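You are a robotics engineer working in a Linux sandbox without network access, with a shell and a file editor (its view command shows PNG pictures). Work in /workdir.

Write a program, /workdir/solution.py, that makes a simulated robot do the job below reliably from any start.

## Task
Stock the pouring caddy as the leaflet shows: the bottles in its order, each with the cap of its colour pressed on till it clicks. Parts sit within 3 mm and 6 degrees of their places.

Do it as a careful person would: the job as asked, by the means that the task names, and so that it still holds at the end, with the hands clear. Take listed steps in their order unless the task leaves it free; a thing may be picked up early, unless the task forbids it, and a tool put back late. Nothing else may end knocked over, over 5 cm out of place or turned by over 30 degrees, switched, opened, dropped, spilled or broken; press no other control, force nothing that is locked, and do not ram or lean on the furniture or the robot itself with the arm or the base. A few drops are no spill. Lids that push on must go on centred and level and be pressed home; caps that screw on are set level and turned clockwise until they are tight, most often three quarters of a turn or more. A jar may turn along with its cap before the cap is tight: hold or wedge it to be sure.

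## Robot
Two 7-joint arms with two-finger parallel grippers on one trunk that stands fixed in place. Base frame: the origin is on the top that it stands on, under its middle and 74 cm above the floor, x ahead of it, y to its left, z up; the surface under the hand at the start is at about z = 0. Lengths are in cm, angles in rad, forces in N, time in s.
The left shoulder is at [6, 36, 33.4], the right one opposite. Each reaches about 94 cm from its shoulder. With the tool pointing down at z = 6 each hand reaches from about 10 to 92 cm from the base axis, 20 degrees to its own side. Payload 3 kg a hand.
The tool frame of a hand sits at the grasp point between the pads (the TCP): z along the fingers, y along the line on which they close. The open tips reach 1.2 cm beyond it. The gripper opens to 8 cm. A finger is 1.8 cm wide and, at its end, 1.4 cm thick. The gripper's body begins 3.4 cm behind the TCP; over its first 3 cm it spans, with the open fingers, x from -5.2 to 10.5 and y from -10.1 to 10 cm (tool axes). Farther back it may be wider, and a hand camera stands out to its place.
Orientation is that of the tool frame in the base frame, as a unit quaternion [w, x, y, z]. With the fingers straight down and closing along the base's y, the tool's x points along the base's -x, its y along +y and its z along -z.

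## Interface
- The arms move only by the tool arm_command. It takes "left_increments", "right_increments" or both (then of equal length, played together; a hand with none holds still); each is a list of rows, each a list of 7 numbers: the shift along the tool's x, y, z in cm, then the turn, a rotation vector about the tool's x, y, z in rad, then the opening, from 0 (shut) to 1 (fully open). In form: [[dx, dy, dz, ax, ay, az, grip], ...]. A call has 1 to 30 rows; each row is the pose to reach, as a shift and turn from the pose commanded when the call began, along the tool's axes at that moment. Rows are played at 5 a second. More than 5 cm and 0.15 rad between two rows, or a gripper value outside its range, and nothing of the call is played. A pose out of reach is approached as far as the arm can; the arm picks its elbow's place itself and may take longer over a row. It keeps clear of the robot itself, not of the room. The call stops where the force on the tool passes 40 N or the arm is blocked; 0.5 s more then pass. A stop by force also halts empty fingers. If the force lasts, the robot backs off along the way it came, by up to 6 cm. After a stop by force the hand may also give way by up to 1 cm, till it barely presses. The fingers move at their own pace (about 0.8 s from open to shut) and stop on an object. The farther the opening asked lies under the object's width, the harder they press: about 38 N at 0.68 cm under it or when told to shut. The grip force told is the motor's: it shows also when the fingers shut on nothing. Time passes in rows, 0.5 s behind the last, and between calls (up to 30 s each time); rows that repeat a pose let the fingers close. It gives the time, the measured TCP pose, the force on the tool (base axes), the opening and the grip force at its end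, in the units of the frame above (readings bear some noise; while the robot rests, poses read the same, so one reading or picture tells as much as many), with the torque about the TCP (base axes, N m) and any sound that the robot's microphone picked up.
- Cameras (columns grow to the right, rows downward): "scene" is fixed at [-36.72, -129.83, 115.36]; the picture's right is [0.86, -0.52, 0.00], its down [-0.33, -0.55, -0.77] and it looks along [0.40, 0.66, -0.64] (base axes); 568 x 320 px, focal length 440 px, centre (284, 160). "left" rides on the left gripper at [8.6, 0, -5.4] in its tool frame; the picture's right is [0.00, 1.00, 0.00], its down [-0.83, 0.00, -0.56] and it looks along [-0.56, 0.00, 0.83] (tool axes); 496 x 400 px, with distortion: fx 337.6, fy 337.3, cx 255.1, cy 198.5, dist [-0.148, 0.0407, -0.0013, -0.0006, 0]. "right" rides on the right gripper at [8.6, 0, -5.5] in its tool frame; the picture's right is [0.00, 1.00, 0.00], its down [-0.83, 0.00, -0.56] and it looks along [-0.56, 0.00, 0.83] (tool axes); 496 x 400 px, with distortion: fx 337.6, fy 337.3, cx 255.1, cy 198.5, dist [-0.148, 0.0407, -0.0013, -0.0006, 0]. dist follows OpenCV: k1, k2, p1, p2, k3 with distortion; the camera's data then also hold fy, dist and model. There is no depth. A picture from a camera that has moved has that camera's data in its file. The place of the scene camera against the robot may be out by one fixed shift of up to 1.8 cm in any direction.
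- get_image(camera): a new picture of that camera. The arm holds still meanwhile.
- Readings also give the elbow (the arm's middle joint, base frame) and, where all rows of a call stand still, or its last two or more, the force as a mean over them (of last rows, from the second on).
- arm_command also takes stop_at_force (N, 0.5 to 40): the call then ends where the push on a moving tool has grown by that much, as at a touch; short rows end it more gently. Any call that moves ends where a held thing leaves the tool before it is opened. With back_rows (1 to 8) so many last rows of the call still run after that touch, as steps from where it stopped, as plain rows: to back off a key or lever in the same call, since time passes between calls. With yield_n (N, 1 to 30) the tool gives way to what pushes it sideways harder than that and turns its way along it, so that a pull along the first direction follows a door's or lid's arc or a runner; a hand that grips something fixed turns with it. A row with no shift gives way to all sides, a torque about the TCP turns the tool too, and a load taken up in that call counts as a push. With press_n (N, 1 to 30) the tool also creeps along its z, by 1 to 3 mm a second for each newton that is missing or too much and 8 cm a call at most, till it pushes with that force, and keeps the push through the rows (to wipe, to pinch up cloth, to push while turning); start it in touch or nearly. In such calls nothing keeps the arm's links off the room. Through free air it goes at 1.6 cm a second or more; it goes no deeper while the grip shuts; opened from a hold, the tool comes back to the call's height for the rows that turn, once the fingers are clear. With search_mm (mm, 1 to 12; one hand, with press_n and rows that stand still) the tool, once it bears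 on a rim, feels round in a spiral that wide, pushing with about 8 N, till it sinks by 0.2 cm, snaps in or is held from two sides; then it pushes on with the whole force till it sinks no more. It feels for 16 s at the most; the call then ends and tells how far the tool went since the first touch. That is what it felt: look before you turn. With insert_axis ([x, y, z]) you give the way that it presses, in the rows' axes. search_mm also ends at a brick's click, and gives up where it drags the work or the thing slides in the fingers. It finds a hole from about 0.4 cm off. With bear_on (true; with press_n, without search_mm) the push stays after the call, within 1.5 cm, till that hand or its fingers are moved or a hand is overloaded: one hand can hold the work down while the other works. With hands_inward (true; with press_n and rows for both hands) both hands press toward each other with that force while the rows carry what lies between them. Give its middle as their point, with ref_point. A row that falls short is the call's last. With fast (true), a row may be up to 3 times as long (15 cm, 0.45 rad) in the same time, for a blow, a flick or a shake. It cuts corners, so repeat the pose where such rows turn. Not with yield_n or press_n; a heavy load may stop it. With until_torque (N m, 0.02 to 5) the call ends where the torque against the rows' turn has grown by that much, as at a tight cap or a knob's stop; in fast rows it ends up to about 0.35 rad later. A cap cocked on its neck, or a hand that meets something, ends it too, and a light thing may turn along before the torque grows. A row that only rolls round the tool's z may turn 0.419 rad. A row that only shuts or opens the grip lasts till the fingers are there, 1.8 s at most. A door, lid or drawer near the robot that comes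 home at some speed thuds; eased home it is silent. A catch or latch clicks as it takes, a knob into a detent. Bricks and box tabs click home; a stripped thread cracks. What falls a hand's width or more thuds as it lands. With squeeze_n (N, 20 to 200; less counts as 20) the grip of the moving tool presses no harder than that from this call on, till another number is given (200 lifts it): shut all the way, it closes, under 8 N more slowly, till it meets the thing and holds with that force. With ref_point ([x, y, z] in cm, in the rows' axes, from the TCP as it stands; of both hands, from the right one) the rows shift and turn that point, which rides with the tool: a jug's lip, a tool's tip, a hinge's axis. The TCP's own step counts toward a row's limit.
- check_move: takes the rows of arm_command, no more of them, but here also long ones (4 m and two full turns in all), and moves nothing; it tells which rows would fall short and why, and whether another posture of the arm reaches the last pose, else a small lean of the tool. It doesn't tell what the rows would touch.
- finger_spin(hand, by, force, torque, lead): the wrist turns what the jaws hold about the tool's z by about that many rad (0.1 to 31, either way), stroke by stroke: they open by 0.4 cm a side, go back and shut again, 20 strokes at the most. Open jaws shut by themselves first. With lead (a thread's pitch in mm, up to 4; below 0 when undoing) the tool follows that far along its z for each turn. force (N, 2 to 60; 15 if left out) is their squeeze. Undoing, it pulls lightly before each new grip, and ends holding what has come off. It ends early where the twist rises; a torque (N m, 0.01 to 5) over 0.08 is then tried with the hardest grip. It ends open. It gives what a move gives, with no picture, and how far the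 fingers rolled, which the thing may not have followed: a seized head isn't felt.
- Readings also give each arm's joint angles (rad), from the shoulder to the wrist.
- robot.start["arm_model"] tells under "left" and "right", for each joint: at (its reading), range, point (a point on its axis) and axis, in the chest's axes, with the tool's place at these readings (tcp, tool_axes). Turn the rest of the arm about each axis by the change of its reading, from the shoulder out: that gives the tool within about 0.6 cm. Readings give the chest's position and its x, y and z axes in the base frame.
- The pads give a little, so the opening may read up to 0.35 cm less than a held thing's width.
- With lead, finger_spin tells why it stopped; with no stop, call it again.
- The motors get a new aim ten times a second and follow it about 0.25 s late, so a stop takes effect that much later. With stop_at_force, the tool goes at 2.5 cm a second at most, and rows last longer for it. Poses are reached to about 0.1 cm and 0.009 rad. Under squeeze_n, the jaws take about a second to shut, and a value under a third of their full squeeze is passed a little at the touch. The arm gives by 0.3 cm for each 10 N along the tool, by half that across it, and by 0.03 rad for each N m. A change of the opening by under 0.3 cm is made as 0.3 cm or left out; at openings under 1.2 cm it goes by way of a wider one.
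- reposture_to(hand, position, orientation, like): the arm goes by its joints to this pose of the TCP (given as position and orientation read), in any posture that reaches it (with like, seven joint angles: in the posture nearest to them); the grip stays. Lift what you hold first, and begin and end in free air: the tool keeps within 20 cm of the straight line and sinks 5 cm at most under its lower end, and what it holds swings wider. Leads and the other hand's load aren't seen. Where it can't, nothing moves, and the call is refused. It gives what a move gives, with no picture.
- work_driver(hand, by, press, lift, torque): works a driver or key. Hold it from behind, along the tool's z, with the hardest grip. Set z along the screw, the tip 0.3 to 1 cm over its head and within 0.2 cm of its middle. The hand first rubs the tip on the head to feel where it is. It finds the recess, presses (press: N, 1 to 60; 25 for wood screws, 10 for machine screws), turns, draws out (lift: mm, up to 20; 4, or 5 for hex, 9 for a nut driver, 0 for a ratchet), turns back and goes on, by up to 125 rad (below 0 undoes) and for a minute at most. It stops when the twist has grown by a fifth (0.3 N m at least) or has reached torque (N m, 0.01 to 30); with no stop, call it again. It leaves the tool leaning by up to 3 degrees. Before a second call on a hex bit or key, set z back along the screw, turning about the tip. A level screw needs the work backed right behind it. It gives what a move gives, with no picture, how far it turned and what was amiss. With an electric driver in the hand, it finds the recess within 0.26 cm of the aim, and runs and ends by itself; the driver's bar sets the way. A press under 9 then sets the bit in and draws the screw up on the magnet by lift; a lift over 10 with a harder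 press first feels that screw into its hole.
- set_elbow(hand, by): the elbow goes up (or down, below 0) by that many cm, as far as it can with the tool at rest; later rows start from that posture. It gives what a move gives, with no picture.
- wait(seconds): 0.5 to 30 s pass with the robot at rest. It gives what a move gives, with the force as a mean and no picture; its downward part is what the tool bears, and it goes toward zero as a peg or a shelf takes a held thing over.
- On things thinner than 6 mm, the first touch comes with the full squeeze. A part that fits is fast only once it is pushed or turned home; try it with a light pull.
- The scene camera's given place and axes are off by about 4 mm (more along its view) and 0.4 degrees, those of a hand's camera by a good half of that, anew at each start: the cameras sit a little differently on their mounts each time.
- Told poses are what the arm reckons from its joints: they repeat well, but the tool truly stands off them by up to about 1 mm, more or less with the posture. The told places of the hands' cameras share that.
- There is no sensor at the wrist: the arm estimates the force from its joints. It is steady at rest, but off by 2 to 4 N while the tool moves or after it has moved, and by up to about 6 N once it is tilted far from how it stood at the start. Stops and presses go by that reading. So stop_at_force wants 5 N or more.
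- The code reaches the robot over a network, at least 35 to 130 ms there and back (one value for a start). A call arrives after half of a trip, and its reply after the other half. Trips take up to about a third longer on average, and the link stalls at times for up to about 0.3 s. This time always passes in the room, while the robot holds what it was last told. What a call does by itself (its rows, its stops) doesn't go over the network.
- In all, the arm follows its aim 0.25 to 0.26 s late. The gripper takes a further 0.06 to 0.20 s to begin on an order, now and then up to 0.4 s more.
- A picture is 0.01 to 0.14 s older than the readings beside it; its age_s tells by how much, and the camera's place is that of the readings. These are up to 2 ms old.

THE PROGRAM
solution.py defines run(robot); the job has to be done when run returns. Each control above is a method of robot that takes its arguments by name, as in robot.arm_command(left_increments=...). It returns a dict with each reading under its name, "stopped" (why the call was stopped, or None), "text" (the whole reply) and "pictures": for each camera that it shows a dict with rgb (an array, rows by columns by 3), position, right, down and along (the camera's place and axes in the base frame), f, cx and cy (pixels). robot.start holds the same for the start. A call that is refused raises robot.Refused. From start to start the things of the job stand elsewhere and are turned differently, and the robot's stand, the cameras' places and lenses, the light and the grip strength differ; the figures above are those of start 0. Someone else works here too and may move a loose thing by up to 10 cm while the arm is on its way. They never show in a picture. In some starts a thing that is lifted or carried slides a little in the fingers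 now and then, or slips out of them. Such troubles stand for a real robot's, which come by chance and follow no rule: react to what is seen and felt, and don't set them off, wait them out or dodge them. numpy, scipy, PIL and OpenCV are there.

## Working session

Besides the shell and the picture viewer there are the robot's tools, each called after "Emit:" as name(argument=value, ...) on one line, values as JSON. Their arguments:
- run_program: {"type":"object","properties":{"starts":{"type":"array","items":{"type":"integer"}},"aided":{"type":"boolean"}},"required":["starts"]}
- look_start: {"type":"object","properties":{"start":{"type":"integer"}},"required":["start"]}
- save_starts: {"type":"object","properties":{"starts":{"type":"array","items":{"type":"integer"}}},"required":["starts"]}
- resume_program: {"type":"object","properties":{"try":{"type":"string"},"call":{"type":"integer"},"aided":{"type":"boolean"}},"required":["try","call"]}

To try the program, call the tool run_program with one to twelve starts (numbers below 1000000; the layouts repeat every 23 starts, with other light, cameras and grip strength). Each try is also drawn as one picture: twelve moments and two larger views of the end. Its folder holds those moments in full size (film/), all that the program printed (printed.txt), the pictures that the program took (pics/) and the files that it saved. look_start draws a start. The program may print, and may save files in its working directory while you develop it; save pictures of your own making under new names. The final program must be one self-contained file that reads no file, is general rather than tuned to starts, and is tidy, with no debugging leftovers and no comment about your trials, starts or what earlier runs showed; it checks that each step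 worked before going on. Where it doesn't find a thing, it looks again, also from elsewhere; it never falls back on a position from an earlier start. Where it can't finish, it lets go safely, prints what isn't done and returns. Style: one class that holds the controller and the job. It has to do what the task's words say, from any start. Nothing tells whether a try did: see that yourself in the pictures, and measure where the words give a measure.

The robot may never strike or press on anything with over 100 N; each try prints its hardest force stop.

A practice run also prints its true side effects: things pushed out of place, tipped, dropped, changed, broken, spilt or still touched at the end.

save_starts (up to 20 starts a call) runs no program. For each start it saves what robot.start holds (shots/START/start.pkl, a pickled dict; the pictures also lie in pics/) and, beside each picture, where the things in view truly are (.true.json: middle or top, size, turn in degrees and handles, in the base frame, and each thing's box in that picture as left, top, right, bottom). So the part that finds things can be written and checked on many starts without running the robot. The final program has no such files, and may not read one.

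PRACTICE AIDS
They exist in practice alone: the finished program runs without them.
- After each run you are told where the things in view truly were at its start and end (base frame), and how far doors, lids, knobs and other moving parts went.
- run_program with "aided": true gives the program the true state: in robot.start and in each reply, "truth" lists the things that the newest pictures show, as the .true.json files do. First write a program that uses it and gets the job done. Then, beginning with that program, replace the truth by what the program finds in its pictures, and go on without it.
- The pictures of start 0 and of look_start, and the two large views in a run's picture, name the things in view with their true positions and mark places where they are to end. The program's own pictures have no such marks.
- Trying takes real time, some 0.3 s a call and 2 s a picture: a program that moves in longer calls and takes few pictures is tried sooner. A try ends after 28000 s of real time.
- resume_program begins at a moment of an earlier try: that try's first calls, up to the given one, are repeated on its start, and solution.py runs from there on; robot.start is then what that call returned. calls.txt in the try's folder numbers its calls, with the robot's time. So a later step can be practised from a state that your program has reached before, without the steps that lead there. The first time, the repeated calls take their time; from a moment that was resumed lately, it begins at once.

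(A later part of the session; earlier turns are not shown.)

```bash
cd /workdir && wc -l src/*.py dev/*.py && cat src/10_geometry.py src/20_arms.py
```

```text
   144 src/10_geometry.py
   145 src/20_arms.py
   180 src/30_kit.py
   257 src/40_vision.py
   182 src/50_motion.py
   184 src/60_seeing.py
   206 src/70_handling.py
    69 src/80_job.py
  1367 dev/all.py
    43 dev/base.py
    10 dev/data.py
    81 dev/dims.py
    28 dev/hook.py
    18 dev/kin.py
    43 dev/lib.py
    21 dev/meas.py
    12 dev/mont.py
    23 dev/rec.py
    31 dev/t1.py
    44 dev/t10.py
    10 dev/t11.py
    15 dev/t12.py
    20 dev/t13.py
    26 dev/t14.py
    13 dev/t15.py
    20 dev/t16.py
    20 dev/t17.py
    22 dev/t18.py
    25 dev/t2.py
     8 dev/t3.py
    19 dev/t4.py
     7 dev/t5.py
    17 dev/t6.py
     7 dev/t7.py
     9 dev/t8.py
     7 dev/t9.py
    38 dev/x_side.py
    31 dev/x_survey.py
  3402 total
"""Stocks the pouring caddy as its leaflet shows.

Lengths are in cm, angles in rad, forces in N. A pose is a 4 x 4 matrix. The file has four
layers: rigid motions and solids, the arms' geometry, the kit's shapes with the vision that
fits them to pictures, and the class that drives the robot through the job.
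"""
import heapq
import itertools
from collections import namedtuple
from contextlib import suppress
from dataclasses import dataclass, field, replace
from functools import cached_property

import cv2
import numpy as np
from scipy import ndimage
from scipy.spatial.transform import Rotation

# ------------------------------------------------------------------ rigid motions and solids

UP = np.array([0.0, 0.0, 1.0])


def shift(x=0.0, y=0.0, z=0.0):
    pose = np.eye(4)
    pose[:3, 3] = x, y, z
    return pose


def turn(axis, angle):
    """A turn about "x", "y" or "z"; an array of angles gives an array of poses."""
    i, j = {"x": (1, 2), "y": (2, 0), "z": (0, 1)}[axis]
    pose = np.tile(np.eye(4), np.shape(angle) + (1, 1))
    pose[..., i, i] = pose[..., j, j] = np.cos(angle)
    pose[..., j, i] = np.sin(angle)
    pose[..., i, j] = -np.sin(angle)
    return pose


def motion(six):
    """The pose of a shift and a rotation vector."""
    pose = shift(*six[:3])
    pose[:3, :3] = cv2.Rodrigues(np.array(six[3:], float))[0]
    return pose


def six_of(pose):
    return np.r_[pose[:3, 3], Rotation.from_matrix(pose[:3, :3]).as_rotvec()]


def inverse(pose):
    return np.linalg.inv(pose)


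def carry(pose, points):
    """Points moved by a pose, or by each of an array of poses."""
    return np.asarray(points, float) @ np.swapaxes(pose[..., :3, :3], -1, -2) + pose[..., None, :3, 3]


def norm(vectors):
    return np.linalg.norm(vectors, axis=-1)


def unit(vectors):
    return vectors / np.maximum(norm(vectors), 1e-9)[..., None]


def around(count):
    return np.arange(count) * 2 * np.pi / count


def heading(vector):
    return np.arctan2(vector[1], vector[0])


def lean(pose):
    """The angle between a pose's z and the vertical."""
    return np.arccos(np.clip(pose[..., 2, 2], -1, 1))


# A box, or a cylinder about its z, grown all round by pad.
Solid = namedtuple("Solid", "pose half round pad", defaults=(False, 0.0))


def box(low, high, pose=np.eye(4)):
    low, high = np.array(low, float), np.array(high, float)
    return Solid(pose @ shift(*(low + high) / 2), (high - low) / 2)


def drum(radius, low, high, pose=np.eye(4)):
    return box((-radius, -radius, low), (radius, radius, high), pose)._replace(round=True)


def floor_at(level):
    return box((-200, -200, -50), (200, 200, level))


def balls(spheres):
    return [Solid(shift(*sphere[:3]), np.zeros(3), False, sphere[3]) for sphere in spheres]


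class Solids:
    """A set of solids that answers distance and line-of-sight questions."""
    FAR = 5.0

    def __init__(self, solids):
        poses, self.half, self.round, self.pad = (np.array(column) for column in zip(*solids))
        self.axes, self.middle = poses[:, :3, :3], poses[:, :3, 3]
        self.bound = norm(self.half) + self.pad

    def room(self, centres, radii):
        """The least gap to the solids, up to FAR, for each row of spheres."""
        points = centres.reshape(-1, 3)
        radii = np.broadcast_to(radii, centres.shape[:-1]).ravel()
        apart = (points ** 2).sum(1)[:, None] + (self.middle ** 2).sum(1) - 2 * points @ self.middle.T
        i, j = np.nonzero(apart < (radii[:, None] + self.bound + self.FAR) ** 2)
        local = np.abs(np.einsum("nab,na->nb", self.axes[j], points[i] - self.middle[j]))
        out = local - self.half[j]
        is_round = self.round[j]
        out[is_round, 0] = norm(local[is_round, :2]) - self.half[j[is_round], 0]
        out[is_round, 1] = -99.0
        gaps = norm(np.maximum(out, 0)) + np.minimum(out.max(1), 0) - self.pad[j] - radii[i]
        least = np.full(len(centres), self.FAR)
        np.minimum.at(least, i // centres.shape[1], gaps)
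        return least

    def hide(self, eye, points, grow=0.0):
        """Which points the solids hide from the eye."""
        rays = points - eye
        to_middle = self.middle - eye
        along = np.clip(rays @ to_middle.T / (rays ** 2).sum(1)[:, None], 0, 1)
        miss = (to_middle ** 2).sum(1) - 2 * along * (rays @ to_middle.T) + along ** 2 * (rays ** 2).sum(1)[:, None]
        i, j = np.nonzero(miss < (self.bound + grow) ** 2)
        start = np.einsum("nab,na->nb", self.axes[j], -to_middle[j])
        way = np.einsum("nab,na->nb", self.axes[j], rays[i]) + 1e-9
        half = self.half[j] + (self.pad[j] + grow)[:, None]
        ends = np.sort([(-half - start) / way, (half - start) / way], axis=0)
        enter, leave = np.maximum(ends[0].max(1), 0), np.minimum(ends[1].min(1), 1)
        nearest = np.clip(-(start * way)[:, :2].sum(1) / (way[:, :2] ** 2).sum(1), enter, leave)
        off_axis = norm(start[:, :2] + nearest[:, None] * way[:, :2])
        hit = (enter < leave) & (~self.round[j] | (off_axis < half[:, 0]))
        return np.bincount(i[hit], minlength=len(points)) > 0


# ---------------------------------------------------------------------------------- the arms

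HANDS = ("left", "right")
OTHER = {"left": "right", "right": "left"}
ARM_FOOT = {"left": shift(6, 36, 0.1), "right": shift(6, -36, 0.1)}
# Each link's frame in that of the link before, and how joint readings map to their turns.
LINK_STEPS = [shift(*offset) @ turn("x", twist * np.pi / 2) for offset, twist in (
    ((0, 0, 33.3), 0), ((0, 0, 0), -1), ((0, -31.6, 0), 1), ((8.25, 0, 0), 1),
    ((-8.25, 38.4, 0), -1), ((0, 0, 0), 1), ((8.8, 0, 0), 1))]
JOINT_SIGN = {"left": np.array([-1, 1, -1, -1, -1, -1, -1]), "right": np.array([1, 1, 1, -1, 1, -1, 1])}
JOINT_ZERO = {"left": np.pi * np.array([0, 0, 0, 0, 0, 1, -0.25]), "right": np.pi * np.array([0, 0, 0, 0, 0, 1, 0.25])}
TOOL_STEP = {"left": shift(z=20.72) @ turn("z", 1.25 * np.pi), "right": shift(z=20.72) @ turn("z", 0.75 * np.pi)}
JOINT_LOW = np.array([-2.86, -1.72, -2.86, 0.45, -2.86, -0.57, -3.64])
JOINT_HIGH = np.array([2.86, 1.72, 2.86, 3.03, 2.86, 2.45, 2.07])
# Out of the way, pointing sideways, with the shoulder's housing set along x or along y.
PARKS = np.array([[-1.3, -0.1, 0, 1.9, 0, 1.3, -0.8], [0, -0.2, -1.4, 1.9, 0, 1.3, -0.8]])
DOWN = turn("y", np.pi)
CAMERA = shift(8.57, 0, -5.54) @ turn("y", -0.5974) @ turn("z", np.pi / 2)
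FULL_GAP = 8.0


def beads(start, end, radius, count):
    return [(*point, radius) for point in np.linspace(start, end, count)]


LINK_SPHERES = {
    1: beads((0, 0, -18), (0, 0, -11), 5.8, 3) + beads((0, -2, -7), (0, -7, 0), 6.0, 3),
    2: beads((0, 0, 7), (0, -7, 2), 6.0, 3) + beads((0, -11, 0), (0, -19, 0), 5.8, 3),
    3: beads((0, 0, -12), (0, 0, -8), 5.8, 2) + beads((3, 2, -4), (8.25, 6, 0), 5.8, 3),
    4: beads((0, 0, 6), (-5, 4, 2), 5.8, 3) + beads((-8.25, 8, 0), (-8.25, 12, 0), 5.8, 2),
    5: (beads((0, 0, -26), (0, 2, -20), 5.8, 3) + beads((0, 6, -16), (0, 8, -5), 4.2, 4)
        + beads((0, 4, 0), (0, 7.5, 0), 5.2, 2)),
    6: beads((0, 0, -1), (5, 0, 0), 5.3, 2) + beads((8.8, -2, 0), (8.8, 4, 0), 4.9, 3)}
HAND_SPHERES = np.array(
    beads((0, 0, -13.3), (0, 0, -16), 4.6, 2) + beads((0, -7, -13.3), (0, 7, -13.3), 2.7, 5)
    + [bead for z in (-5.8, -8.0, -10.0) for bead in beads((0, -8, z), (0, 8, z), 2.4, 9)]
    + [bead for x in (-1.1, 1.1) for bead in beads((x, -9.2, -4.45), (x, 9.2, -4.45), 1.05, 13)]
    + [bead for y in (-0.9, 0.9) for bead in beads((-4.3, y, -5.2), (-4.3, y, -7.4), 1.15, 3)]
    + beads((3.5, 0, -9.1), (7.2, 0, -7.6), 0.9, 3) + [(9.2, 0, -6.6, 2.2)])
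FINGER_SPHERES = np.array(
    [(x, y, z, 0.48) for x in (-0.45, 0.45) for y in (0.48, 0.95) for z in (0.72, -0.05)]
    + [(x, y, z, r) for x in (-0.4, 0.4) for y, z, r in ((1.4, -1.0, 0.6), (1.9, -1.9, 0.7))] + [(0, 1.8, -2.8, 1.0)])
# The arms' feet and columns, and the camera mast between them.
TRUNK = [solid for foot in ARM_FOOT.values() for solid in (
    drum(7.3, 0, 4, foot), drum(6.1, 0, 20, foot),
    box((-15.5, -9.5, 0), (1, 9.5, 1.5), foot), box((-14, -7.5, 0), (0, 7.5, 11), foot))] + [
    drum(4.9, 0, 8), box((-11, -2.8, 8), (7.5, 2.8, 11.2)), box((-45, -2.5, 11), (2.5, 2.5, 110))]


def link_frames(hand, postures):
    """For each posture the frames of the seven links (1 to 7) and of the tool (8)."""
    angles = np.atleast_2d(postures) * JOINT_SIGN[hand] + JOINT_ZERO[hand]
    turns = turn("z", angles)
    frames = [np.broadcast_to(ARM_FOOT[hand], (len(angles), 4, 4))]
    for joint, step in enumerate(LINK_STEPS):
        frames.append(frames[-1] @ step @ turns[:, joint])
    return np.stack(frames + [frames[-1] @ TOOL_STEP[hand]], axis=1)


def tool_at(hand, posture):
    return link_frames(hand, posture)[0, 8]


def link_spheres(frames, links):
    spheres = [np.array(LINK_SPHERES[link]) for link in links]
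    centres = [carry(frames[:, link], own[:, :3]) for link, own in zip(links, spheres)]
    return np.concatenate(centres, axis=1), np.concatenate(spheres)[:, 3]


def hand_spheres(gap):
    finger = FINGER_SPHERES + (0, gap / 2, 0, 0)
    return np.vstack([HAND_SPHERES, finger, finger * (1, -1, 1, 1)])


def arm_solids(hand, posture, with_hand=True):
    frames = link_frames(hand, posture)
    centres, radii = link_spheres(frames, LINK_SPHERES)
    gripper = [box((-5.3, -10.3, -18), (11, 10.3, 1.2), frames[0, 8])] if with_hand else []
    return balls(np.c_[centres[0], radii]) + gripper


def finger_solids(tool, gap):
    return [box(low, high, tool @ turn("z", side) @ shift(y=gap / 2)) for side in (0, np.pi) for low, high in (
        ((-0.9, 0, -0.55), (0.9, 1.4, 1.2)), ((-1, 0.7, -1.6), (1, 2.3, -0.55)), ((-1.05, 0, -3.4), (1.05, 2.7, -1.6)))]


def limit_room(postures):
    return np.minimum(postures - JOINT_LOW, JOINT_HIGH - postures)


def solve_postures(hand, tools, steps=65):
    """The postures that reach each tool pose, sampled over the last joint: (postures, pose index)."""
    last = np.linspace(-2.8, 2.8, steps)
    wrist = (tools @ inverse(TOOL_STEP[hand]))[:, None] @ inverse(LINK_STEPS[6] @ turn("z", last))
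    index, last = np.repeat(np.arange(len(tools)), steps), np.tile(last, len(tools))
    wrist = wrist.reshape(-1, 4, 4)
    shoulder = np.einsum("nab,na->nb", wrist[:, :3, :3], (ARM_FOOT[hand] @ LINK_STEPS[0])[:3, 3] - wrist[:, :3, 3])
    upper, fore = np.hypot(31.6, 8.25), np.hypot(38.4, 8.25)
    with np.errstate(invalid="ignore"):
        elbow = (np.arccos((upper ** 2 + fore ** 2 - norm(shoulder) ** 2) / (2 * upper * fore))
                 - np.pi - np.arctan(8.25 / 31.6) - np.arctan(8.25 / 38.4))
        across = 8.25 - 8.25 * np.cos(elbow) - 31.6 * np.sin(elbow)
        along = 8.25 * np.sin(elbow) - 31.6 * np.cos(elbow) - 38.4
        roll = np.arcsin(shoulder[:, 2] / across)
    real = np.isfinite(roll)
    index, last, wrist, shoulder, elbow, across, along, roll = (
        values[real] for values in (index, last, wrist, shoulder, elbow, across, along, roll))
    found = []
    for fifth in (roll, np.pi - roll):
        sixth = np.arctan2(along, across * np.cos(fifth)) - np.arctan2(shoulder[:, 1], shoulder[:, 0])
        chain = LINK_STEPS[3] @ turn("z", elbow) @ LINK_STEPS[4] @ turn("z", fifth) @ LINK_STEPS[5] @ turn("z", sixth)
        axes = wrist[:, :3, :3] @ np.swapaxes(chain[:, :3, :3], 1, 2)
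        for side in (1, -1):
            found.append(np.c_[np.arctan2(side * axes[:, 1, 2], side * axes[:, 0, 2]), side * lean(axes),
                               np.arctan2(side * axes[:, 2, 1], -side * axes[:, 2, 0]), elbow, fifth, sixth, last])
    middle = (JOINT_LOW + JOINT_HIGH) / 2
    postures = ((np.vstack(found) - JOINT_ZERO[hand]) * JOINT_SIGN[hand] - middle + np.pi) % (2 * np.pi) - np.pi + middle
    allowed = limit_room(postures).min(1) > 0.04
    return postures[allowed], np.tile(index, 4)[allowed]


def posture_cost(postures, start):
    """Low for postures that are near the start, far from the limits and not contorted."""
    return (0.5 * np.abs(postures - start).max(-1) + 1.5 * np.exp(-limit_room(postures) / 0.12).sum(-1)
            + np.abs(postures) @ (0.05, 0.1, 0.25, 0, 0.15, 0, 0))


def lifted(hand, postures, heights):
    """For each posture those through which the tool rises straight by the heights, and for how many it can."""
    start, path, sound = link_frames(hand, postures)[:, 8], [], []
    for height in heights:
        for _ in range(2):
            frames = link_frames(hand, postures)
            tools = frames[:, 8]
            twist = np.cross(tools[:, :3, :3], start[:, :3, :3], axis=1).sum(2) / 2
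            error = np.c_[((start - tools)[:, :3, 3] + height * UP) / 100, twist]
            axes = frames[:, 1:8, :3, 2] * JOINT_SIGN[hand][:, None]
            levers = np.dstack([np.cross(axes, tools[:, None, :3, 3] - frames[:, 1:8, :3, 3]) / 100, axes])
            step = (levers @ np.linalg.solve(np.swapaxes(levers, 1, 2) @ levers + 1e-4 * np.eye(6), error[..., None]))[..., 0]
            postures = postures + step
        path.append(postures)
        sound.append((np.abs(step).max(1) < 0.02) & (limit_room(postures).min(1) > 0.03))
    return np.stack(path, axis=1), np.cumprod(sound, axis=0).sum(0)
```

```bash
cd /workdir && cat src/30_kit.py
```

```text
# ----------------------------------------------------------------------------------- the kit

# A convex piece of a thing's outline. Its colour gates the search for its edges ("own" is the
# thing's colour); light is +1 or -1 if it is known to be lighter or darker than what is around it.
Part = namedtuple("Part", "points colour light", defaults=("own", 0))
# A way to hold a thing: the tool's pose in the thing's frame and the width between the pads.
Grip = namedtuple("Grip", "pose width cost")
ROUND = 24
UPRIGHT, ON_SIDE, ON_FACE, ON_HEAD = np.eye(4), turn("y", -np.pi / 2), turn("x", np.pi / 2), turn("y", np.pi)


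def lathe(*profile, at=(0, 0)):
    return np.array([(at[0] + r * np.cos(a), at[1] + r * np.sin(a), z) for r, z in profile for a in around(32)])


def block(width, depth, *heights, at=(0, 0)):
    return np.array([(at[0] + i * width / 2, at[1] + j * depth / 2, z) for i in (-1, 1) for j in (-1, 1) for z in heights])


def blade(*profile):
    """A 3 mm plate in the xz plane, from half widths and heights."""
    return np.array([(i * half, j * 0.15, z) for half, z in profile for i in (-1, 1) for j in (-1, 1)])


def grips(width, *ways, cost=0.0, frame=UPRIGHT):
    """Grips that close along y, from (tilt in degrees toward x, TCP x, TCP z), each with the camera on either side."""
    return [Grip(frame @ shift(x, 0, z) @ turn("y", np.radians(tilt)) @ DOWN @ turn("z", side), width, cost + min(abs(tilt) / 15, 3))
            for tilt, x, z in ways for side in (0, np.pi)]


def opening_for(grip):
    return max(grip.width + 0.9, 1.3)


def with_load(spheres, thing, grip):
    own = thing.shape.spheres
    return np.vstack([spheres, np.c_[carry(inverse(grip.pose), own[:, :3]), own[:, 3]]])


@dataclass(frozen=True, eq=False)
class Shape:
    """A kind of thing, in a frame that stands on the middle of its foot as it does in the caddy."""
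    name: str
    parts: list
    solids: list
    spins: int = 2       # Turns about z under which it looks the same.
    grips: list = ()
    lies: list = (UPRIGHT,)  # How it can rest on a table, the usual way first.
    entry: float = 2.1   # Height over its seat at which it starts to slide in.
    sure: float = 0.15   # Score from which a sighting of it counts.

    @cached_property
    def points(self):
        return np.vstack([part.points for part in self.parts])

    @cached_property
    def middle(self):
        return (self.points.min(0) + self.points.max(0)) / 2

    @cached_property
    def radius(self):
        return norm(self.points - self.middle).max()

    @cached_property
    def probes(self):
        """Points spread through its first part."""
        points = self.parts[0].points
        return points[np.random.default_rng(0).integers(len(points), size=(60, 3))].mean(1)

    @cached_property
    def turns(self):
        return turn("z", around(self.spins))

    @cached_property
    def rests(self):
        """Its poses on a table, with its middle over the origin."""
        centred = [pose @ shift(*-self.middle) for pose in self.lies]
        return [shift(z=-carry(pose, self.points)[:, 2].min()) @ pose for pose in centred]

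    @cached_property
    def spheres(self):
        half = self.points.max(0) - self.middle
        radius = half.min() if half.min() > 0.5 else 0.6
        spots = [np.linspace(radius - size, size - radius, int(np.ceil(size / radius - 0.1))) if size > 1.1 * radius else [0] for size in half]
        return np.array([(*self.middle + spot, 1.15 * radius + 0.1) for spot in itertools.product(*spots)])


ORDER = ("green", "red", "yellow", "purple", "orange", "blue")
DECK, FLOOR = 3.2, 1.1
WELLS = [(u, 4.2) for u in (-13.5, -8.1, -2.7, 2.7, 8.1, 13.5)]
POCKET, CUP_HOLE, STRAINER_HOLE, POST = (-11.8, -3.4), (-3.6, -3.4), (3.2, -3.4), (10.0, -3.4)
SLOTS = [(15.5, -1.6), (15.5, -5.2)]
RIBS = (-1.3, 1.3)
RACK_SLOTS = [shift(u, 0, 0.5) @ turn("z", np.pi / 2) for u in (-7.5, -2.5, 2.5, 7.5)]

CADDY = Shape(
    "caddy",
    [Part(block(35.6, 15, 0, DECK), light=-1), Part(block(35.6, 15, DECK), None), Part(block(3.18, 3.18, 4.2, at=POST), None, 1),
     Part(block(7.94, 5.14, DECK, at=POCKET), None), *(Part(block(1.87, 0.42, DECK, at=at), None, -1) for at in SLOTS),
     *(Part(lathe((r, DECK), at=at), None) for at, r in [(CUP_HOLE, 1.96), (STRAINER_HOLE, 1.25)] + [(at, 1.85) for at in WELLS])],
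    [box((-17.8, -7.5, 0), (17.8, 7.5, DECK)), box((-1.6, -1.6, DECK), (1.6, 1.6, 4.2), shift(*POST))], spins=1, sure=0.3)
LEAFLET = Shape("leaflet", [Part(block(15, 42, 0, at=(7.5, 0)))], [box((0, -21.5, 0), (13, 21.5, 30.5), turn("y", np.pi / 6))])
RACK = Shape("rack", [Part(block(19, 6, 2.5), None), Part(block(19, 6, 0, 2.5), None, -1)], [box((-9.5, -3, 0), (9.5, 3, 2.5))], spins=1)
BOTTLE = Shape(
    "bottle",
    [Part(lathe((1.7, 0), (1.8, 0.15), (1.8, 6.0), (1.65, 6.5), (1.2, 7.0))),
     Part(lathe((1.13, 7.0), (1.13, 8.0)), "white"), Part(lathe((0.48, 8.0), (0.2, 9.8)), "white")],
    [drum(1.8, 0, 6.4), drum(1.4, 6.4, 7), drum(1.13, 7, 8), drum(0.4, 8, 9.8)], ROUND,
    grips(2.26, (0, 0, 8.25), (20, 0, 8.45), (35, 0, 8.5)) + grips(3.6, (45, 0.3, 5.5), (60, 0.3, 4.5), (90, 0, 4), cost=1),
    [UPRIGHT, ON_SIDE], sure=0.11)
CAP = Shape(
    "cap", [Part(lathe((0.85, 0), (0.85, 2.15), (0.65, 2.4)))], [drum(0.85, 0, 2.4)], ROUND,
    grips(1.7, (0, 0, 1.9), (45, 0.75, 1.55), (90, 0.5, 1.2), (135, 0.2, 0.9), (180, 0, 0.5)), [ON_SIDE, UPRIGHT, ON_HEAD], entry=1.8, sure=0.27)
SPLIT_CUP = Shape(
    "split cup", [Part(block(5, 7.8, 0, 5)), Part(block(5, 7.8, 5), None, 1)],
    [box((-2.5, -3.9, 0), (2.5, 3.9, 0.3))] + [box(low, high, turn("z", side)) for side in (0, np.pi) for low, high in (
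        ((2.2, -3.9, 0), (2.5, 3.9, 5)), ((-2.5, 3.6, 0), (2.5, 3.9, 5)))],
    grips=grips(0.3, (0, 0, 4.7), *((side * tilt, side * x, 4.9) for tilt, x in ((20, 0.4), (40, 0.8)) for side in (-1, 1)), frame=shift(y=3.75))
    + grips(5, (0, 0, 4.5), (0, 2.8, 4.5), (30, 3.0, 4.5), cost=1, frame=turn("z", np.pi / 2)), sure=0.3)
DIVIDER = Shape(
    "divider", [Part(blade((2.15, 0), (2.15, 4.9), (1.1, 6.6)))], [box((-2.15, -0.15, 0), (2.15, 0.15, 5.7)), box((-1.4, -0.15, 5.7), (1.4, 0.15, 6.6))],
    grips=grips(0.3, (0, 0, 6.3)) + grips(0.3, (12, 2.2, 5.4), (18, 2.1, 5.6), (25, 2.0, 5.8), (35, 1.7, 6.1), cost=0.5),
    lies=[ON_FACE], entry=4.7)
STIRRER = Shape(
    "stirrer", [Part(blade((0.55, 0), (0.9, 0.4), (0.9, 11.1), (0.55, 11.5)), None)], [box((-0.9, -0.15, 0), (0.9, 0.15, 11.5))],
    grips=grips(0.3, (0, 0, 10.6), (20, 0, 10.6)), lies=[ON_FACE])
CANVAS = Shape("canvas", [Part(block(5, 5, 0, 1.8), light=-1)], [box((-2.5, -2.5, 0), (2.5, 2.5, 1.8))], 4,
               grips(5, (0, 0, 1.45), (20, 0, 1.7)), entry=1.0, sure=0.25)
STRAINER = Shape(
    "strainer", [Part(lathe((2.4, 4.4), (2.4, 5.3))), Part(lathe((1.1, 0), (1.2, 0.2), (1.2, 2.4)))],
    [drum(1.2, 0, 2.6), drum(1.8, 2.6, 4.0), drum(2.4, 4.0, 5.3)], ROUND, grips(4.8, (0, 0, 5.1), (20, 0, 5.2), (35, 0, 5.2)))
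MEASURING_CUP = Shape("measuring cup", [Part(lathe((1.9, 0), (1.9, 4.8)))], [drum(1.9, 0, 4.8)], ROUND,
                      grips(3.8, (0, 0, 4.4), (20, 0, 4.4), (35, 0, 4.4)), sure=0.2)
PAD_PROFILE = [(0.947, -0.589)] + [(0.377 + 0.57 * np.cos(a), 0.566 + 0.57 * np.sin(a)) for a in np.linspace(0, np.pi / 2, 5)]
PADS = Shape("open pads", [Part(np.array([(i * x, side * y, z) for x, z in PAD_PROFILE for i in (-1, 1) for y in (4.04, 4.91)]), None, -1)
                           for side in (-1, 1)], [])


@dataclass(eq=False)
class Thing:
    shape: Shape
    colour: str
    pose: np.ndarray = None   # None while it is lost or in a hand.
    host: "Thing" = None      # What it belongs in or on,
    seat: np.ndarray = None   # and where, in that thing's frame.
    base: "Thing" = None      # What it is in or on now.

    def __str__(self):
        return f"{self.colour} {self.shape.name}"

    @property
    def middle(self):
        return carry(self.pose, [self.shape.middle])[0]

    @property
    def probes(self):
        return carry(self.pose, self.shape.probes)

    @property
    def solids(self):
        return [solid._replace(pose=self.pose @ solid.pose) for solid in self.shape.solids]

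    @property
    def goal(self):
        return self.host.pose @ self.seat


def stock_list(caddy):
    """The things that go into the caddy, in the order of the leaflet's steps."""
    def thing(shape, colour, host, at, height, angle=0.0):
        return Thing(shape, colour, None, host, shift(*at, height) @ turn("z", angle))

    bottles = [thing(BOTTLE, colour, caddy, well, FLOOR) for colour, well in zip(ORDER, WELLS)]
    cup = thing(SPLIT_CUP, "white", caddy, POCKET, FLOOR, np.pi / 2)
    return [*bottles, *(thing(CAP, bottle.colour, bottle, (0, 0), 8.0) for bottle in bottles),
            cup, *(thing(DIVIDER, "teal", cup, (0, rib), 0.3) for rib in RIBS),
            thing(CANVAS, "black", caddy, POST, DECK), thing(STRAINER, "pink", caddy, STRAINER_HOLE, FLOOR),
            thing(MEASURING_CUP, "sky", caddy, CUP_HOLE, FLOOR), *(thing(STIRRER, "wood", caddy, slot, FLOOR) for slot in SLOTS)]
```

```bash
cd /workdir && cat src/40_vision.py
```

```text
# ------------------------------------------------------------------------------------ vision

# A tone is (log red/green, log blue/green, log brightness), taken against the table's own tone.
WOOD = np.array([0.17, -0.29, 5.1])
# Glossy things mirror the table, so each colour lies on a ray from it: the ray's end, where on it
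# the colour sets in, and its range of brightness.
COLOURS = {
    "green": ((-0.43, -0.20), 0.35, (-2, 2)), "red": ((0.78, 0.18), 0.30, (-2, 2)),
    "yellow": ((-0.03, -0.75), 0.35, (-0.9, 2)), "purple": ((0.08, 0.82), 0.45, (-2, 2)),
    "orange": ((0.12, -0.30), 0.45, (-0.9, 2)), "blue": ((-0.52, 0.58), 0.55, (-2, 2)),
    "pink": ((0.36, 0.52), 0.45, (-2, 2)), "sky": ((-0.38, 0.43), 0.68, (-2, 2)),
    "teal": ((-0.64, 0.21), 0.40, (-2, 2)), "white": ((-0.15, 0.24), 0.55, (-0.6, 2)),
    "black": ((-0.14, 0.30), 0.55, (-3, -0.5)), "brown": ((0.02, 0.17), 0.40, (-3, -0.2))}
MUTED = ("white", "black", "brown")
CELL = 0.4  # Side of a cell in maps of the table.
CLEAR_AHEAD = 49  # Beside the table, furniture is assumed from this far ahead on.
Fit = namedtuple("Fit", "score pose")


def tones_of(rgb):
    logs = np.log(rgb + 10)
    return np.stack([logs[..., 0] - logs[..., 1], logs[..., 2] - logs[..., 1], logs.mean(-1)], axis=-1)


def ramp(values, middle, width):
    return np.clip((values - middle) / width + 0.5, 0, 1)


def likeness(tones, colour):
    """How much tones are like a colour, from 0 to 1."""
    if colour == "wood":
        return ramp(-norm(tones[..., :2]), -0.12, 0.06) * ramp(tones[..., 2], -0.9, 0.3)
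    end, onset, (darkest, lightest) = COLOURS[colour]
    length = np.hypot(*end)
    along = (tones[..., 0] * end[0] + tones[..., 1] * end[1]) / length
    aside = (tones[..., 0] * end[1] - tones[..., 1] * end[0]) / length
    like = ramp(along / length, onset, 0.25) * ramp(0.06 + 0.17 * along - np.abs(aside), 0, 0.08)
    if colour in MUTED:
        like *= ramp(-along, -length - 0.14, 0.08)
    return like * ramp(tones[..., 2], darkest, 0.2) * ramp(-tones[..., 2], -lightest, 0.2)


@dataclass(eq=False)
class Picture:
    """A hand camera's picture, with the tool's pose and the parts of the robot that may hide things."""
    data: dict
    hand: str
    tool: np.ndarray
    mount: np.ndarray
    robot: list
    wood: np.ndarray = field(default_factory=WOOD.copy)

    @property
    def eye(self):
        return (self.tool @ self.mount)[:3, 3]

    @cached_property
    def rgb(self):
        return cv2.GaussianBlur(np.asarray(self.data["rgb"], np.float32), (0, 0), 0.6)

    def project(self, points):
        x, y, depth = carry(inverse(self.tool @ self.mount), points).T
        x, y = (np.clip(value / np.maximum(depth, 1e-3), -3, 3) for value in (x, y))
        k1, k2, p1, p2, k3 = self.data["dist"]
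        r2 = x * x + y * y
        gain = 1 + r2 * (k1 + r2 * (k2 + r2 * k3)) + 2 * (p1 * y + p2 * x)
        return np.c_[(x * gain + p2 * r2) * self.data["f"] + self.data["cx"], (y * gain + p1 * r2) * self.data["fy"] + self.data["cy"]]

    def shows(self, points, solids=()):
        """Which points are in the frame and not hidden by the robot or by the solids."""
        pixels = self.project(points)
        shown = ((pixels > 3) & (pixels < np.array(np.shape(self.data["rgb"])[1::-1]) - 4)).all(1)
        for hiders, grow in ((self.robot, 0.15), (solids, -0.07)):
            if len(hiders) and shown.any():
                shown[shown] = ~Solids(hiders).hide(self.eye, points[shown], grow)
        return shown

    def sample(self, pixels):
        flat = pixels.reshape(-1, 2).astype(np.float32)
        rows = np.resize(flat, (len(flat) // 512 + 1, 512, 2))
        values = cv2.remap(self.rgb, rows, None, cv2.INTER_LINEAR, borderMode=cv2.BORDER_REPLICATE)
        return values.reshape(-1, 3)[:len(flat)].reshape(*pixels.shape[:-1], 3)

    def tones(self, points):
        return tones_of(self.sample(self.project(points))) - self.wood

    def balance(self, solids):
        """Measures the table's tone in this picture's light."""
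        points = table_grid((0, self.eye[1] - 40), (46, self.eye[1] + 40), 1.0).reshape(-1, 3)
        tones = tones_of(self.sample(self.project(points[self.shows(points, solids)])))
        for width in (0.16, 0.12, 0.08):
            near = tones[norm(tones[:, :2] - self.wood[:2]) < width]
            if len(near) > 60:
                self.wood = np.median(near[near[:, 2] > np.percentile(near[:, 2], 80) - 0.35], axis=0)


def table_grid(low, high, cell=CELL):
    return np.stack(np.meshgrid(np.arange(low[0], high[0], cell), np.arange(low[1], high[1], cell), 0.0, indexing="ij"), -1)[:, :, 0]


def outline(picture, thing, solids):
    """Where the thing's edges should be seen: points, their outward normals in the picture, their parts."""
    eye = carry(inverse(thing.pose), [picture.eye])[0]
    pieces = []
    for index, part in enumerate(thing.shape.parts):
        ahead = unit(np.clip(eye, part.points.min(0), part.points.max(0)) - eye)
        right = unit(np.cross(ahead, (0.31, 0.53, 0.79)))
        rays = (part.points - eye) @ np.c_[right, np.cross(ahead, right), ahead]
        hull = cv2.convexHull(np.float32(1000 * rays[:, :2] / rays[:, 2:]), returnPoints=False).ravel()
        corners = part.points[np.r_[hull, hull[0]]]
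        sides = np.diff(corners, axis=0)
        run = np.r_[0, np.cumsum(norm(np.cross(sides, unit(corners[:-1] + sides / 2 - eye))))]
        step = max(3 * norm(part.points.mean(0) - eye) / picture.data["f"], run[-1] / 130)
        places = np.interp(np.arange(step / 2, run[-1], step), run, np.arange(len(run)))
        side = places.astype(int)
        pieces.append((corners[side] + sides[side] * (places - side)[:, None], unit(sides[side]), np.full(len(side), index)))
    points, tangents, parts = (np.concatenate(column) for column in zip(*pieces))
    points, tangents = carry(thing.pose, points), tangents @ thing.pose[:3, :3].T
    shown = picture.shows(points, list(solids) + thing.solids)
    points, tangents = points[shown], tangents[shown]
    along = unit(picture.project(points + 0.01 * tangents) - picture.project(points))
    return points, np.c_[along[:, 1], -along[:, 0]], parts[shown]


def edge_profiles(picture, thing, points, normals, parts, span):
    """Along each normal, pixel by pixel: how much the picture has the wanted edge, and its exact offset."""
    offsets = np.arange(-span - 5, span + 6)
    pixels = picture.project(points)[:, None] + offsets[:, None] * normals[:, None]
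    sideways = np.c_[-normals[:, 1], normals[:, 0]][:, None]
    rgb = sum(picture.sample(pixels + step * sideways) for step in (-1.3, 0, 1.3)) / 3
    change = np.gradient(rgb, axis=1)
    slope = norm(change)
    before, here, after = slope[:, 4:-6], slope[:, 5:-5], slope[:, 6:-4]
    strength = here / (rgb[:, 5:-5].mean(-1) + 40)
    scores = strength ** 2 / (strength ** 2 + 0.04 ** 2) * (0.8 + 0.2 * np.tanh(strength / 0.2)) * (here >= before) * (here > after)
    for index, part in enumerate(thing.shape.parts):
        own = parts == index
        if part.light:
            scores[own] *= np.where(change[own, 5:-5].sum(-1) * part.light < 0, 1, 0.2)
        if part.colour:
            like = likeness(tones_of(rgb[own]) - picture.wood, thing.colour if part.colour == "own" else part.colour)
            inside, outside = np.maximum(like[:, 1:-9], like[:, 3:-7]), like[:, 8:-2]
            scores[own] *= (0.3 + 0.7 * inside) * (1 - 0.7 * outside)
    return scores, offsets[5:-5] + 0.5 * (before - after) / np.minimum(before - 2 * here + after, -1e-6)


def fit(thing, pictures, solids, spread, axes=np.eye(4)):
    """The pose in which the thing's edges match the pictures best, and how well, from 0 to 1.

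    spread tells how far the present pose may be off: shifts along and turns about the axes,
    which pass through the thing's middle unless they are given with an origin of their own.
    """
    pivot = axes if axes[:3, 3].any() else shift(*thing.middle) @ axes
    spread, start, moved = np.array(spread, float), thing.pose, np.zeros(6)
    for first in (True, False, False):
        thing = replace(thing, pose=pivot @ motion(moved * spread) @ inverse(pivot) @ start)
        nudges = [pivot @ motion(step) @ inverse(pivot) for step in 1e-3 * np.diag(spread)]
        seen = [(picture, *outline(picture, thing, solids)) for picture in pictures if picture.shows(thing.probes).any()]
        seen = [view for view in seen if len(view[1]) > 10]
        if not seen:
            return Fit(0.0, start)
        jacobian = np.vstack([np.transpose([((picture.project(carry(nudge, points)) - picture.project(points)) * normals).sum(1) * 1e3
                                            for nudge in nudges]) for picture, points, normals, _ in seen])
        span = int(np.clip(2.5 * norm(jacobian).max(), 5, 40)) if first else 5
        scores, offsets = (np.vstack(column) for column in zip(*(edge_profiles(view[0], thing, *view[1:], span) for view in seen)))
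        rows, step = np.arange(len(scores)), np.zeros(6)
        if first:
            guesses = np.random.default_rng(0).normal(size=(1200, 6)) * np.linspace(0, 1.5, 1200)[:, None] * (spread > 0)
            blurred = ndimage.grey_dilation(scores, structure=-0.9 / (1 + span / 4) * np.abs(np.arange(-span // 3, span // 3 + 1))[None])
            columns = np.clip(np.rint(guesses @ jacobian.T).astype(int) + span, 0, 2 * span)
            step = guesses[np.argmax(blurred[rows, columns].mean(1) - 0.004 * norm(guesses) ** 2)]
        for width in (2.5, 2.0, 1.5, 1.2, 1.0):
            pull = scores * np.exp(-0.5 * ((offsets - (jacobian @ step)[:, None]) / width) ** 2)
            weights, targets = pull.max(1), offsets[rows, pull.argmax(1)]
            weighted = jacobian.T * weights / 1.5 ** 2
            step = np.linalg.solve(weighted @ jacobian + np.eye(6), weighted @ targets - moved)
        moved = moved + step
    return Fit(weights.sum() / (len(weights) + 5), pivot @ motion(moved * spread) @ inverse(pivot) @ start)


def sight(thing, pictures, solids, spread, axes=np.eye(4)):
    """Like fit, with a score that also counts how well the thing's colour fills its outline."""
    found = fit(thing, pictures, solids, spread, axes)
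    probes = carry(found.pose, thing.shape.probes)
    fill = np.concatenate([likeness(picture.tones(probes), thing.colour)[picture.shows(probes, solids)] for picture in pictures])
    return found._replace(score=found.score * fill.sum() / (len(fill) + 1))


def sliding(thing, reach):
    """The spread of a thing that may have slid and turned on a level surface."""
    is_round = thing.shape.spins == ROUND and abs(thing.pose[2, 2]) > 0.9
    return reach, reach, 0, 0, 0, 0 if is_round else reach / (0.4 + 0.6 * thing.shape.radius)


def colour_map(pictures, colour, grid, height, solids):
    """How like the colour the pictures show the grid's points, raised to a height; nan where none shows them."""
    points, coarse = grid + height * UP, grid[::2, ::2] + height * UP
    total, seen = np.zeros((2, *grid.shape[:2]), np.float32)
    for picture in pictures:
        shown = picture.shows(coarse.reshape(-1, 3), solids).reshape(coarse.shape[:2]).repeat(2, 0).repeat(2, 1)
        shown = shown[:grid.shape[0], :grid.shape[1]]
        if shown.any():
            total[shown] += likeness(picture.tones(points[shown]), colour)
            seen += shown
    return total / np.where(seen, seen, np.nan)


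def best_footprints(votes, grid, corners, angles, count):
    """The poses on the grid in which a footprint has most votes inside it and fewest around it."""
    size = int(norm(corners[:, :2]).max() / CELL) + 4
    scores = []
    for angle in angles:
        cells = carry(turn("z", angle), corners)[:, 1::-1] / CELL + size
        inside = cv2.fillConvexPoly(np.zeros((2 * size + 1,) * 2, np.float32), cv2.convexHull(np.int32(cells * 16)), 1, shift=4)
        ring = cv2.dilate(inside, np.ones((7, 7))) - cv2.dilate(inside, np.ones((3, 3)))
        scores.append(cv2.filter2D(np.nan_to_num(votes), -1, inside / inside.sum() - ring / ring.sum(), borderType=cv2.BORDER_CONSTANT))
    best, angle = np.max(scores, axis=0), np.take(angles, np.argmax(scores, axis=0))
    peaks = np.argwhere((best == ndimage.maximum_filter(best, 9)) & (best > max(0.08, 0.4 * best.max())))
    return [shift(*grid[i, j]) @ turn("z", angle[i, j]) for i, j in sorted(peaks.tolist(), key=lambda peak: -best[tuple(peak)])[:count]]


def likely_poses(thing, rest, pictures, grid, solids, count):
    """The poses of that rest in which the pictures have the thing's colour."""
    corners = carry(rest, thing.shape.points)
    votes = colour_map(pictures, thing.colour, grid, corners[:, 2].min() + min(np.ptp(corners[:, 2]) / 2, 4), solids)
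    steps = 1 if thing.shape.spins == ROUND and abs(rest[2, 2]) > 0.9 else int(6 + thing.shape.radius)
    flips = around(1 if thing.shape.spins > 1 and rest[2, 2] > 0.9 or thing.shape is CAP else 2)
    return [pose @ turn("z", flip) @ rest for pose in best_footprints(votes, grid, corners, around(steps) / 2, count) for flip in flips]


def bore_depth(picture, cap, end, solids):
    """How much darker the middle of a cap's end is than its rim; None if the picture does not show that end."""
    ring = lathe((0.65, end))
    points = carry(cap.pose, np.vstack([ring, lathe((0.2, end))]))
    outward = cap.pose[:3, 2] * np.sign(end - cap.shape.middle[2])
    if unit(picture.eye - points.mean(0)) @ outward < 0.35 or not picture.shows(points, solids).all():
        return None
    brightness = picture.tones(points)[:, 2]
    return np.percentile(brightness[:len(ring)], 30) - np.median(brightness[len(ring):])


def chart_table(pictures, grid, solids):
    """From where the table's wood shows: its free cells, and solids for the walls and for strange things."""
    wood = colour_map(pictures, "wood", grid, 0, [solid._replace(pad=1.5) for solid in solids])
    speck = cv2.getStructuringElement(cv2.MORPH_ELLIPSE, (9, 9))
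    low, high = np.percentile(grid[ndimage.binary_opening(wood > 0.5, speck)], (0.05, 99.95), axis=0)
    table = ((grid >= low) & (grid <= high)).all(-1)
    labels, count = ndimage.label(ndimage.binary_opening(table & (wood < 0.5), speck))
    room = [box((high[0], -200, 0), (200, 200, 200)), box((CLEAR_AHEAD, high[1], 0), (200, 200, 200)),
            box((CLEAR_AHEAD, -200, 0), (200, low[1], 200))]
    for label in range(1, count + 1):
        middle, size, degrees = cv2.minAreaRect(np.float32(grid[labels == label][:, :2]))
        if (labels == label).sum() * CELL ** 2 > 15:
            room.append(Solid(shift(*middle, 3) @ turn("z", np.radians(degrees)), np.array([*size, 6]) / 2, False, 0.7))
    return table & np.isfinite(wood) & (labels == 0), room
```

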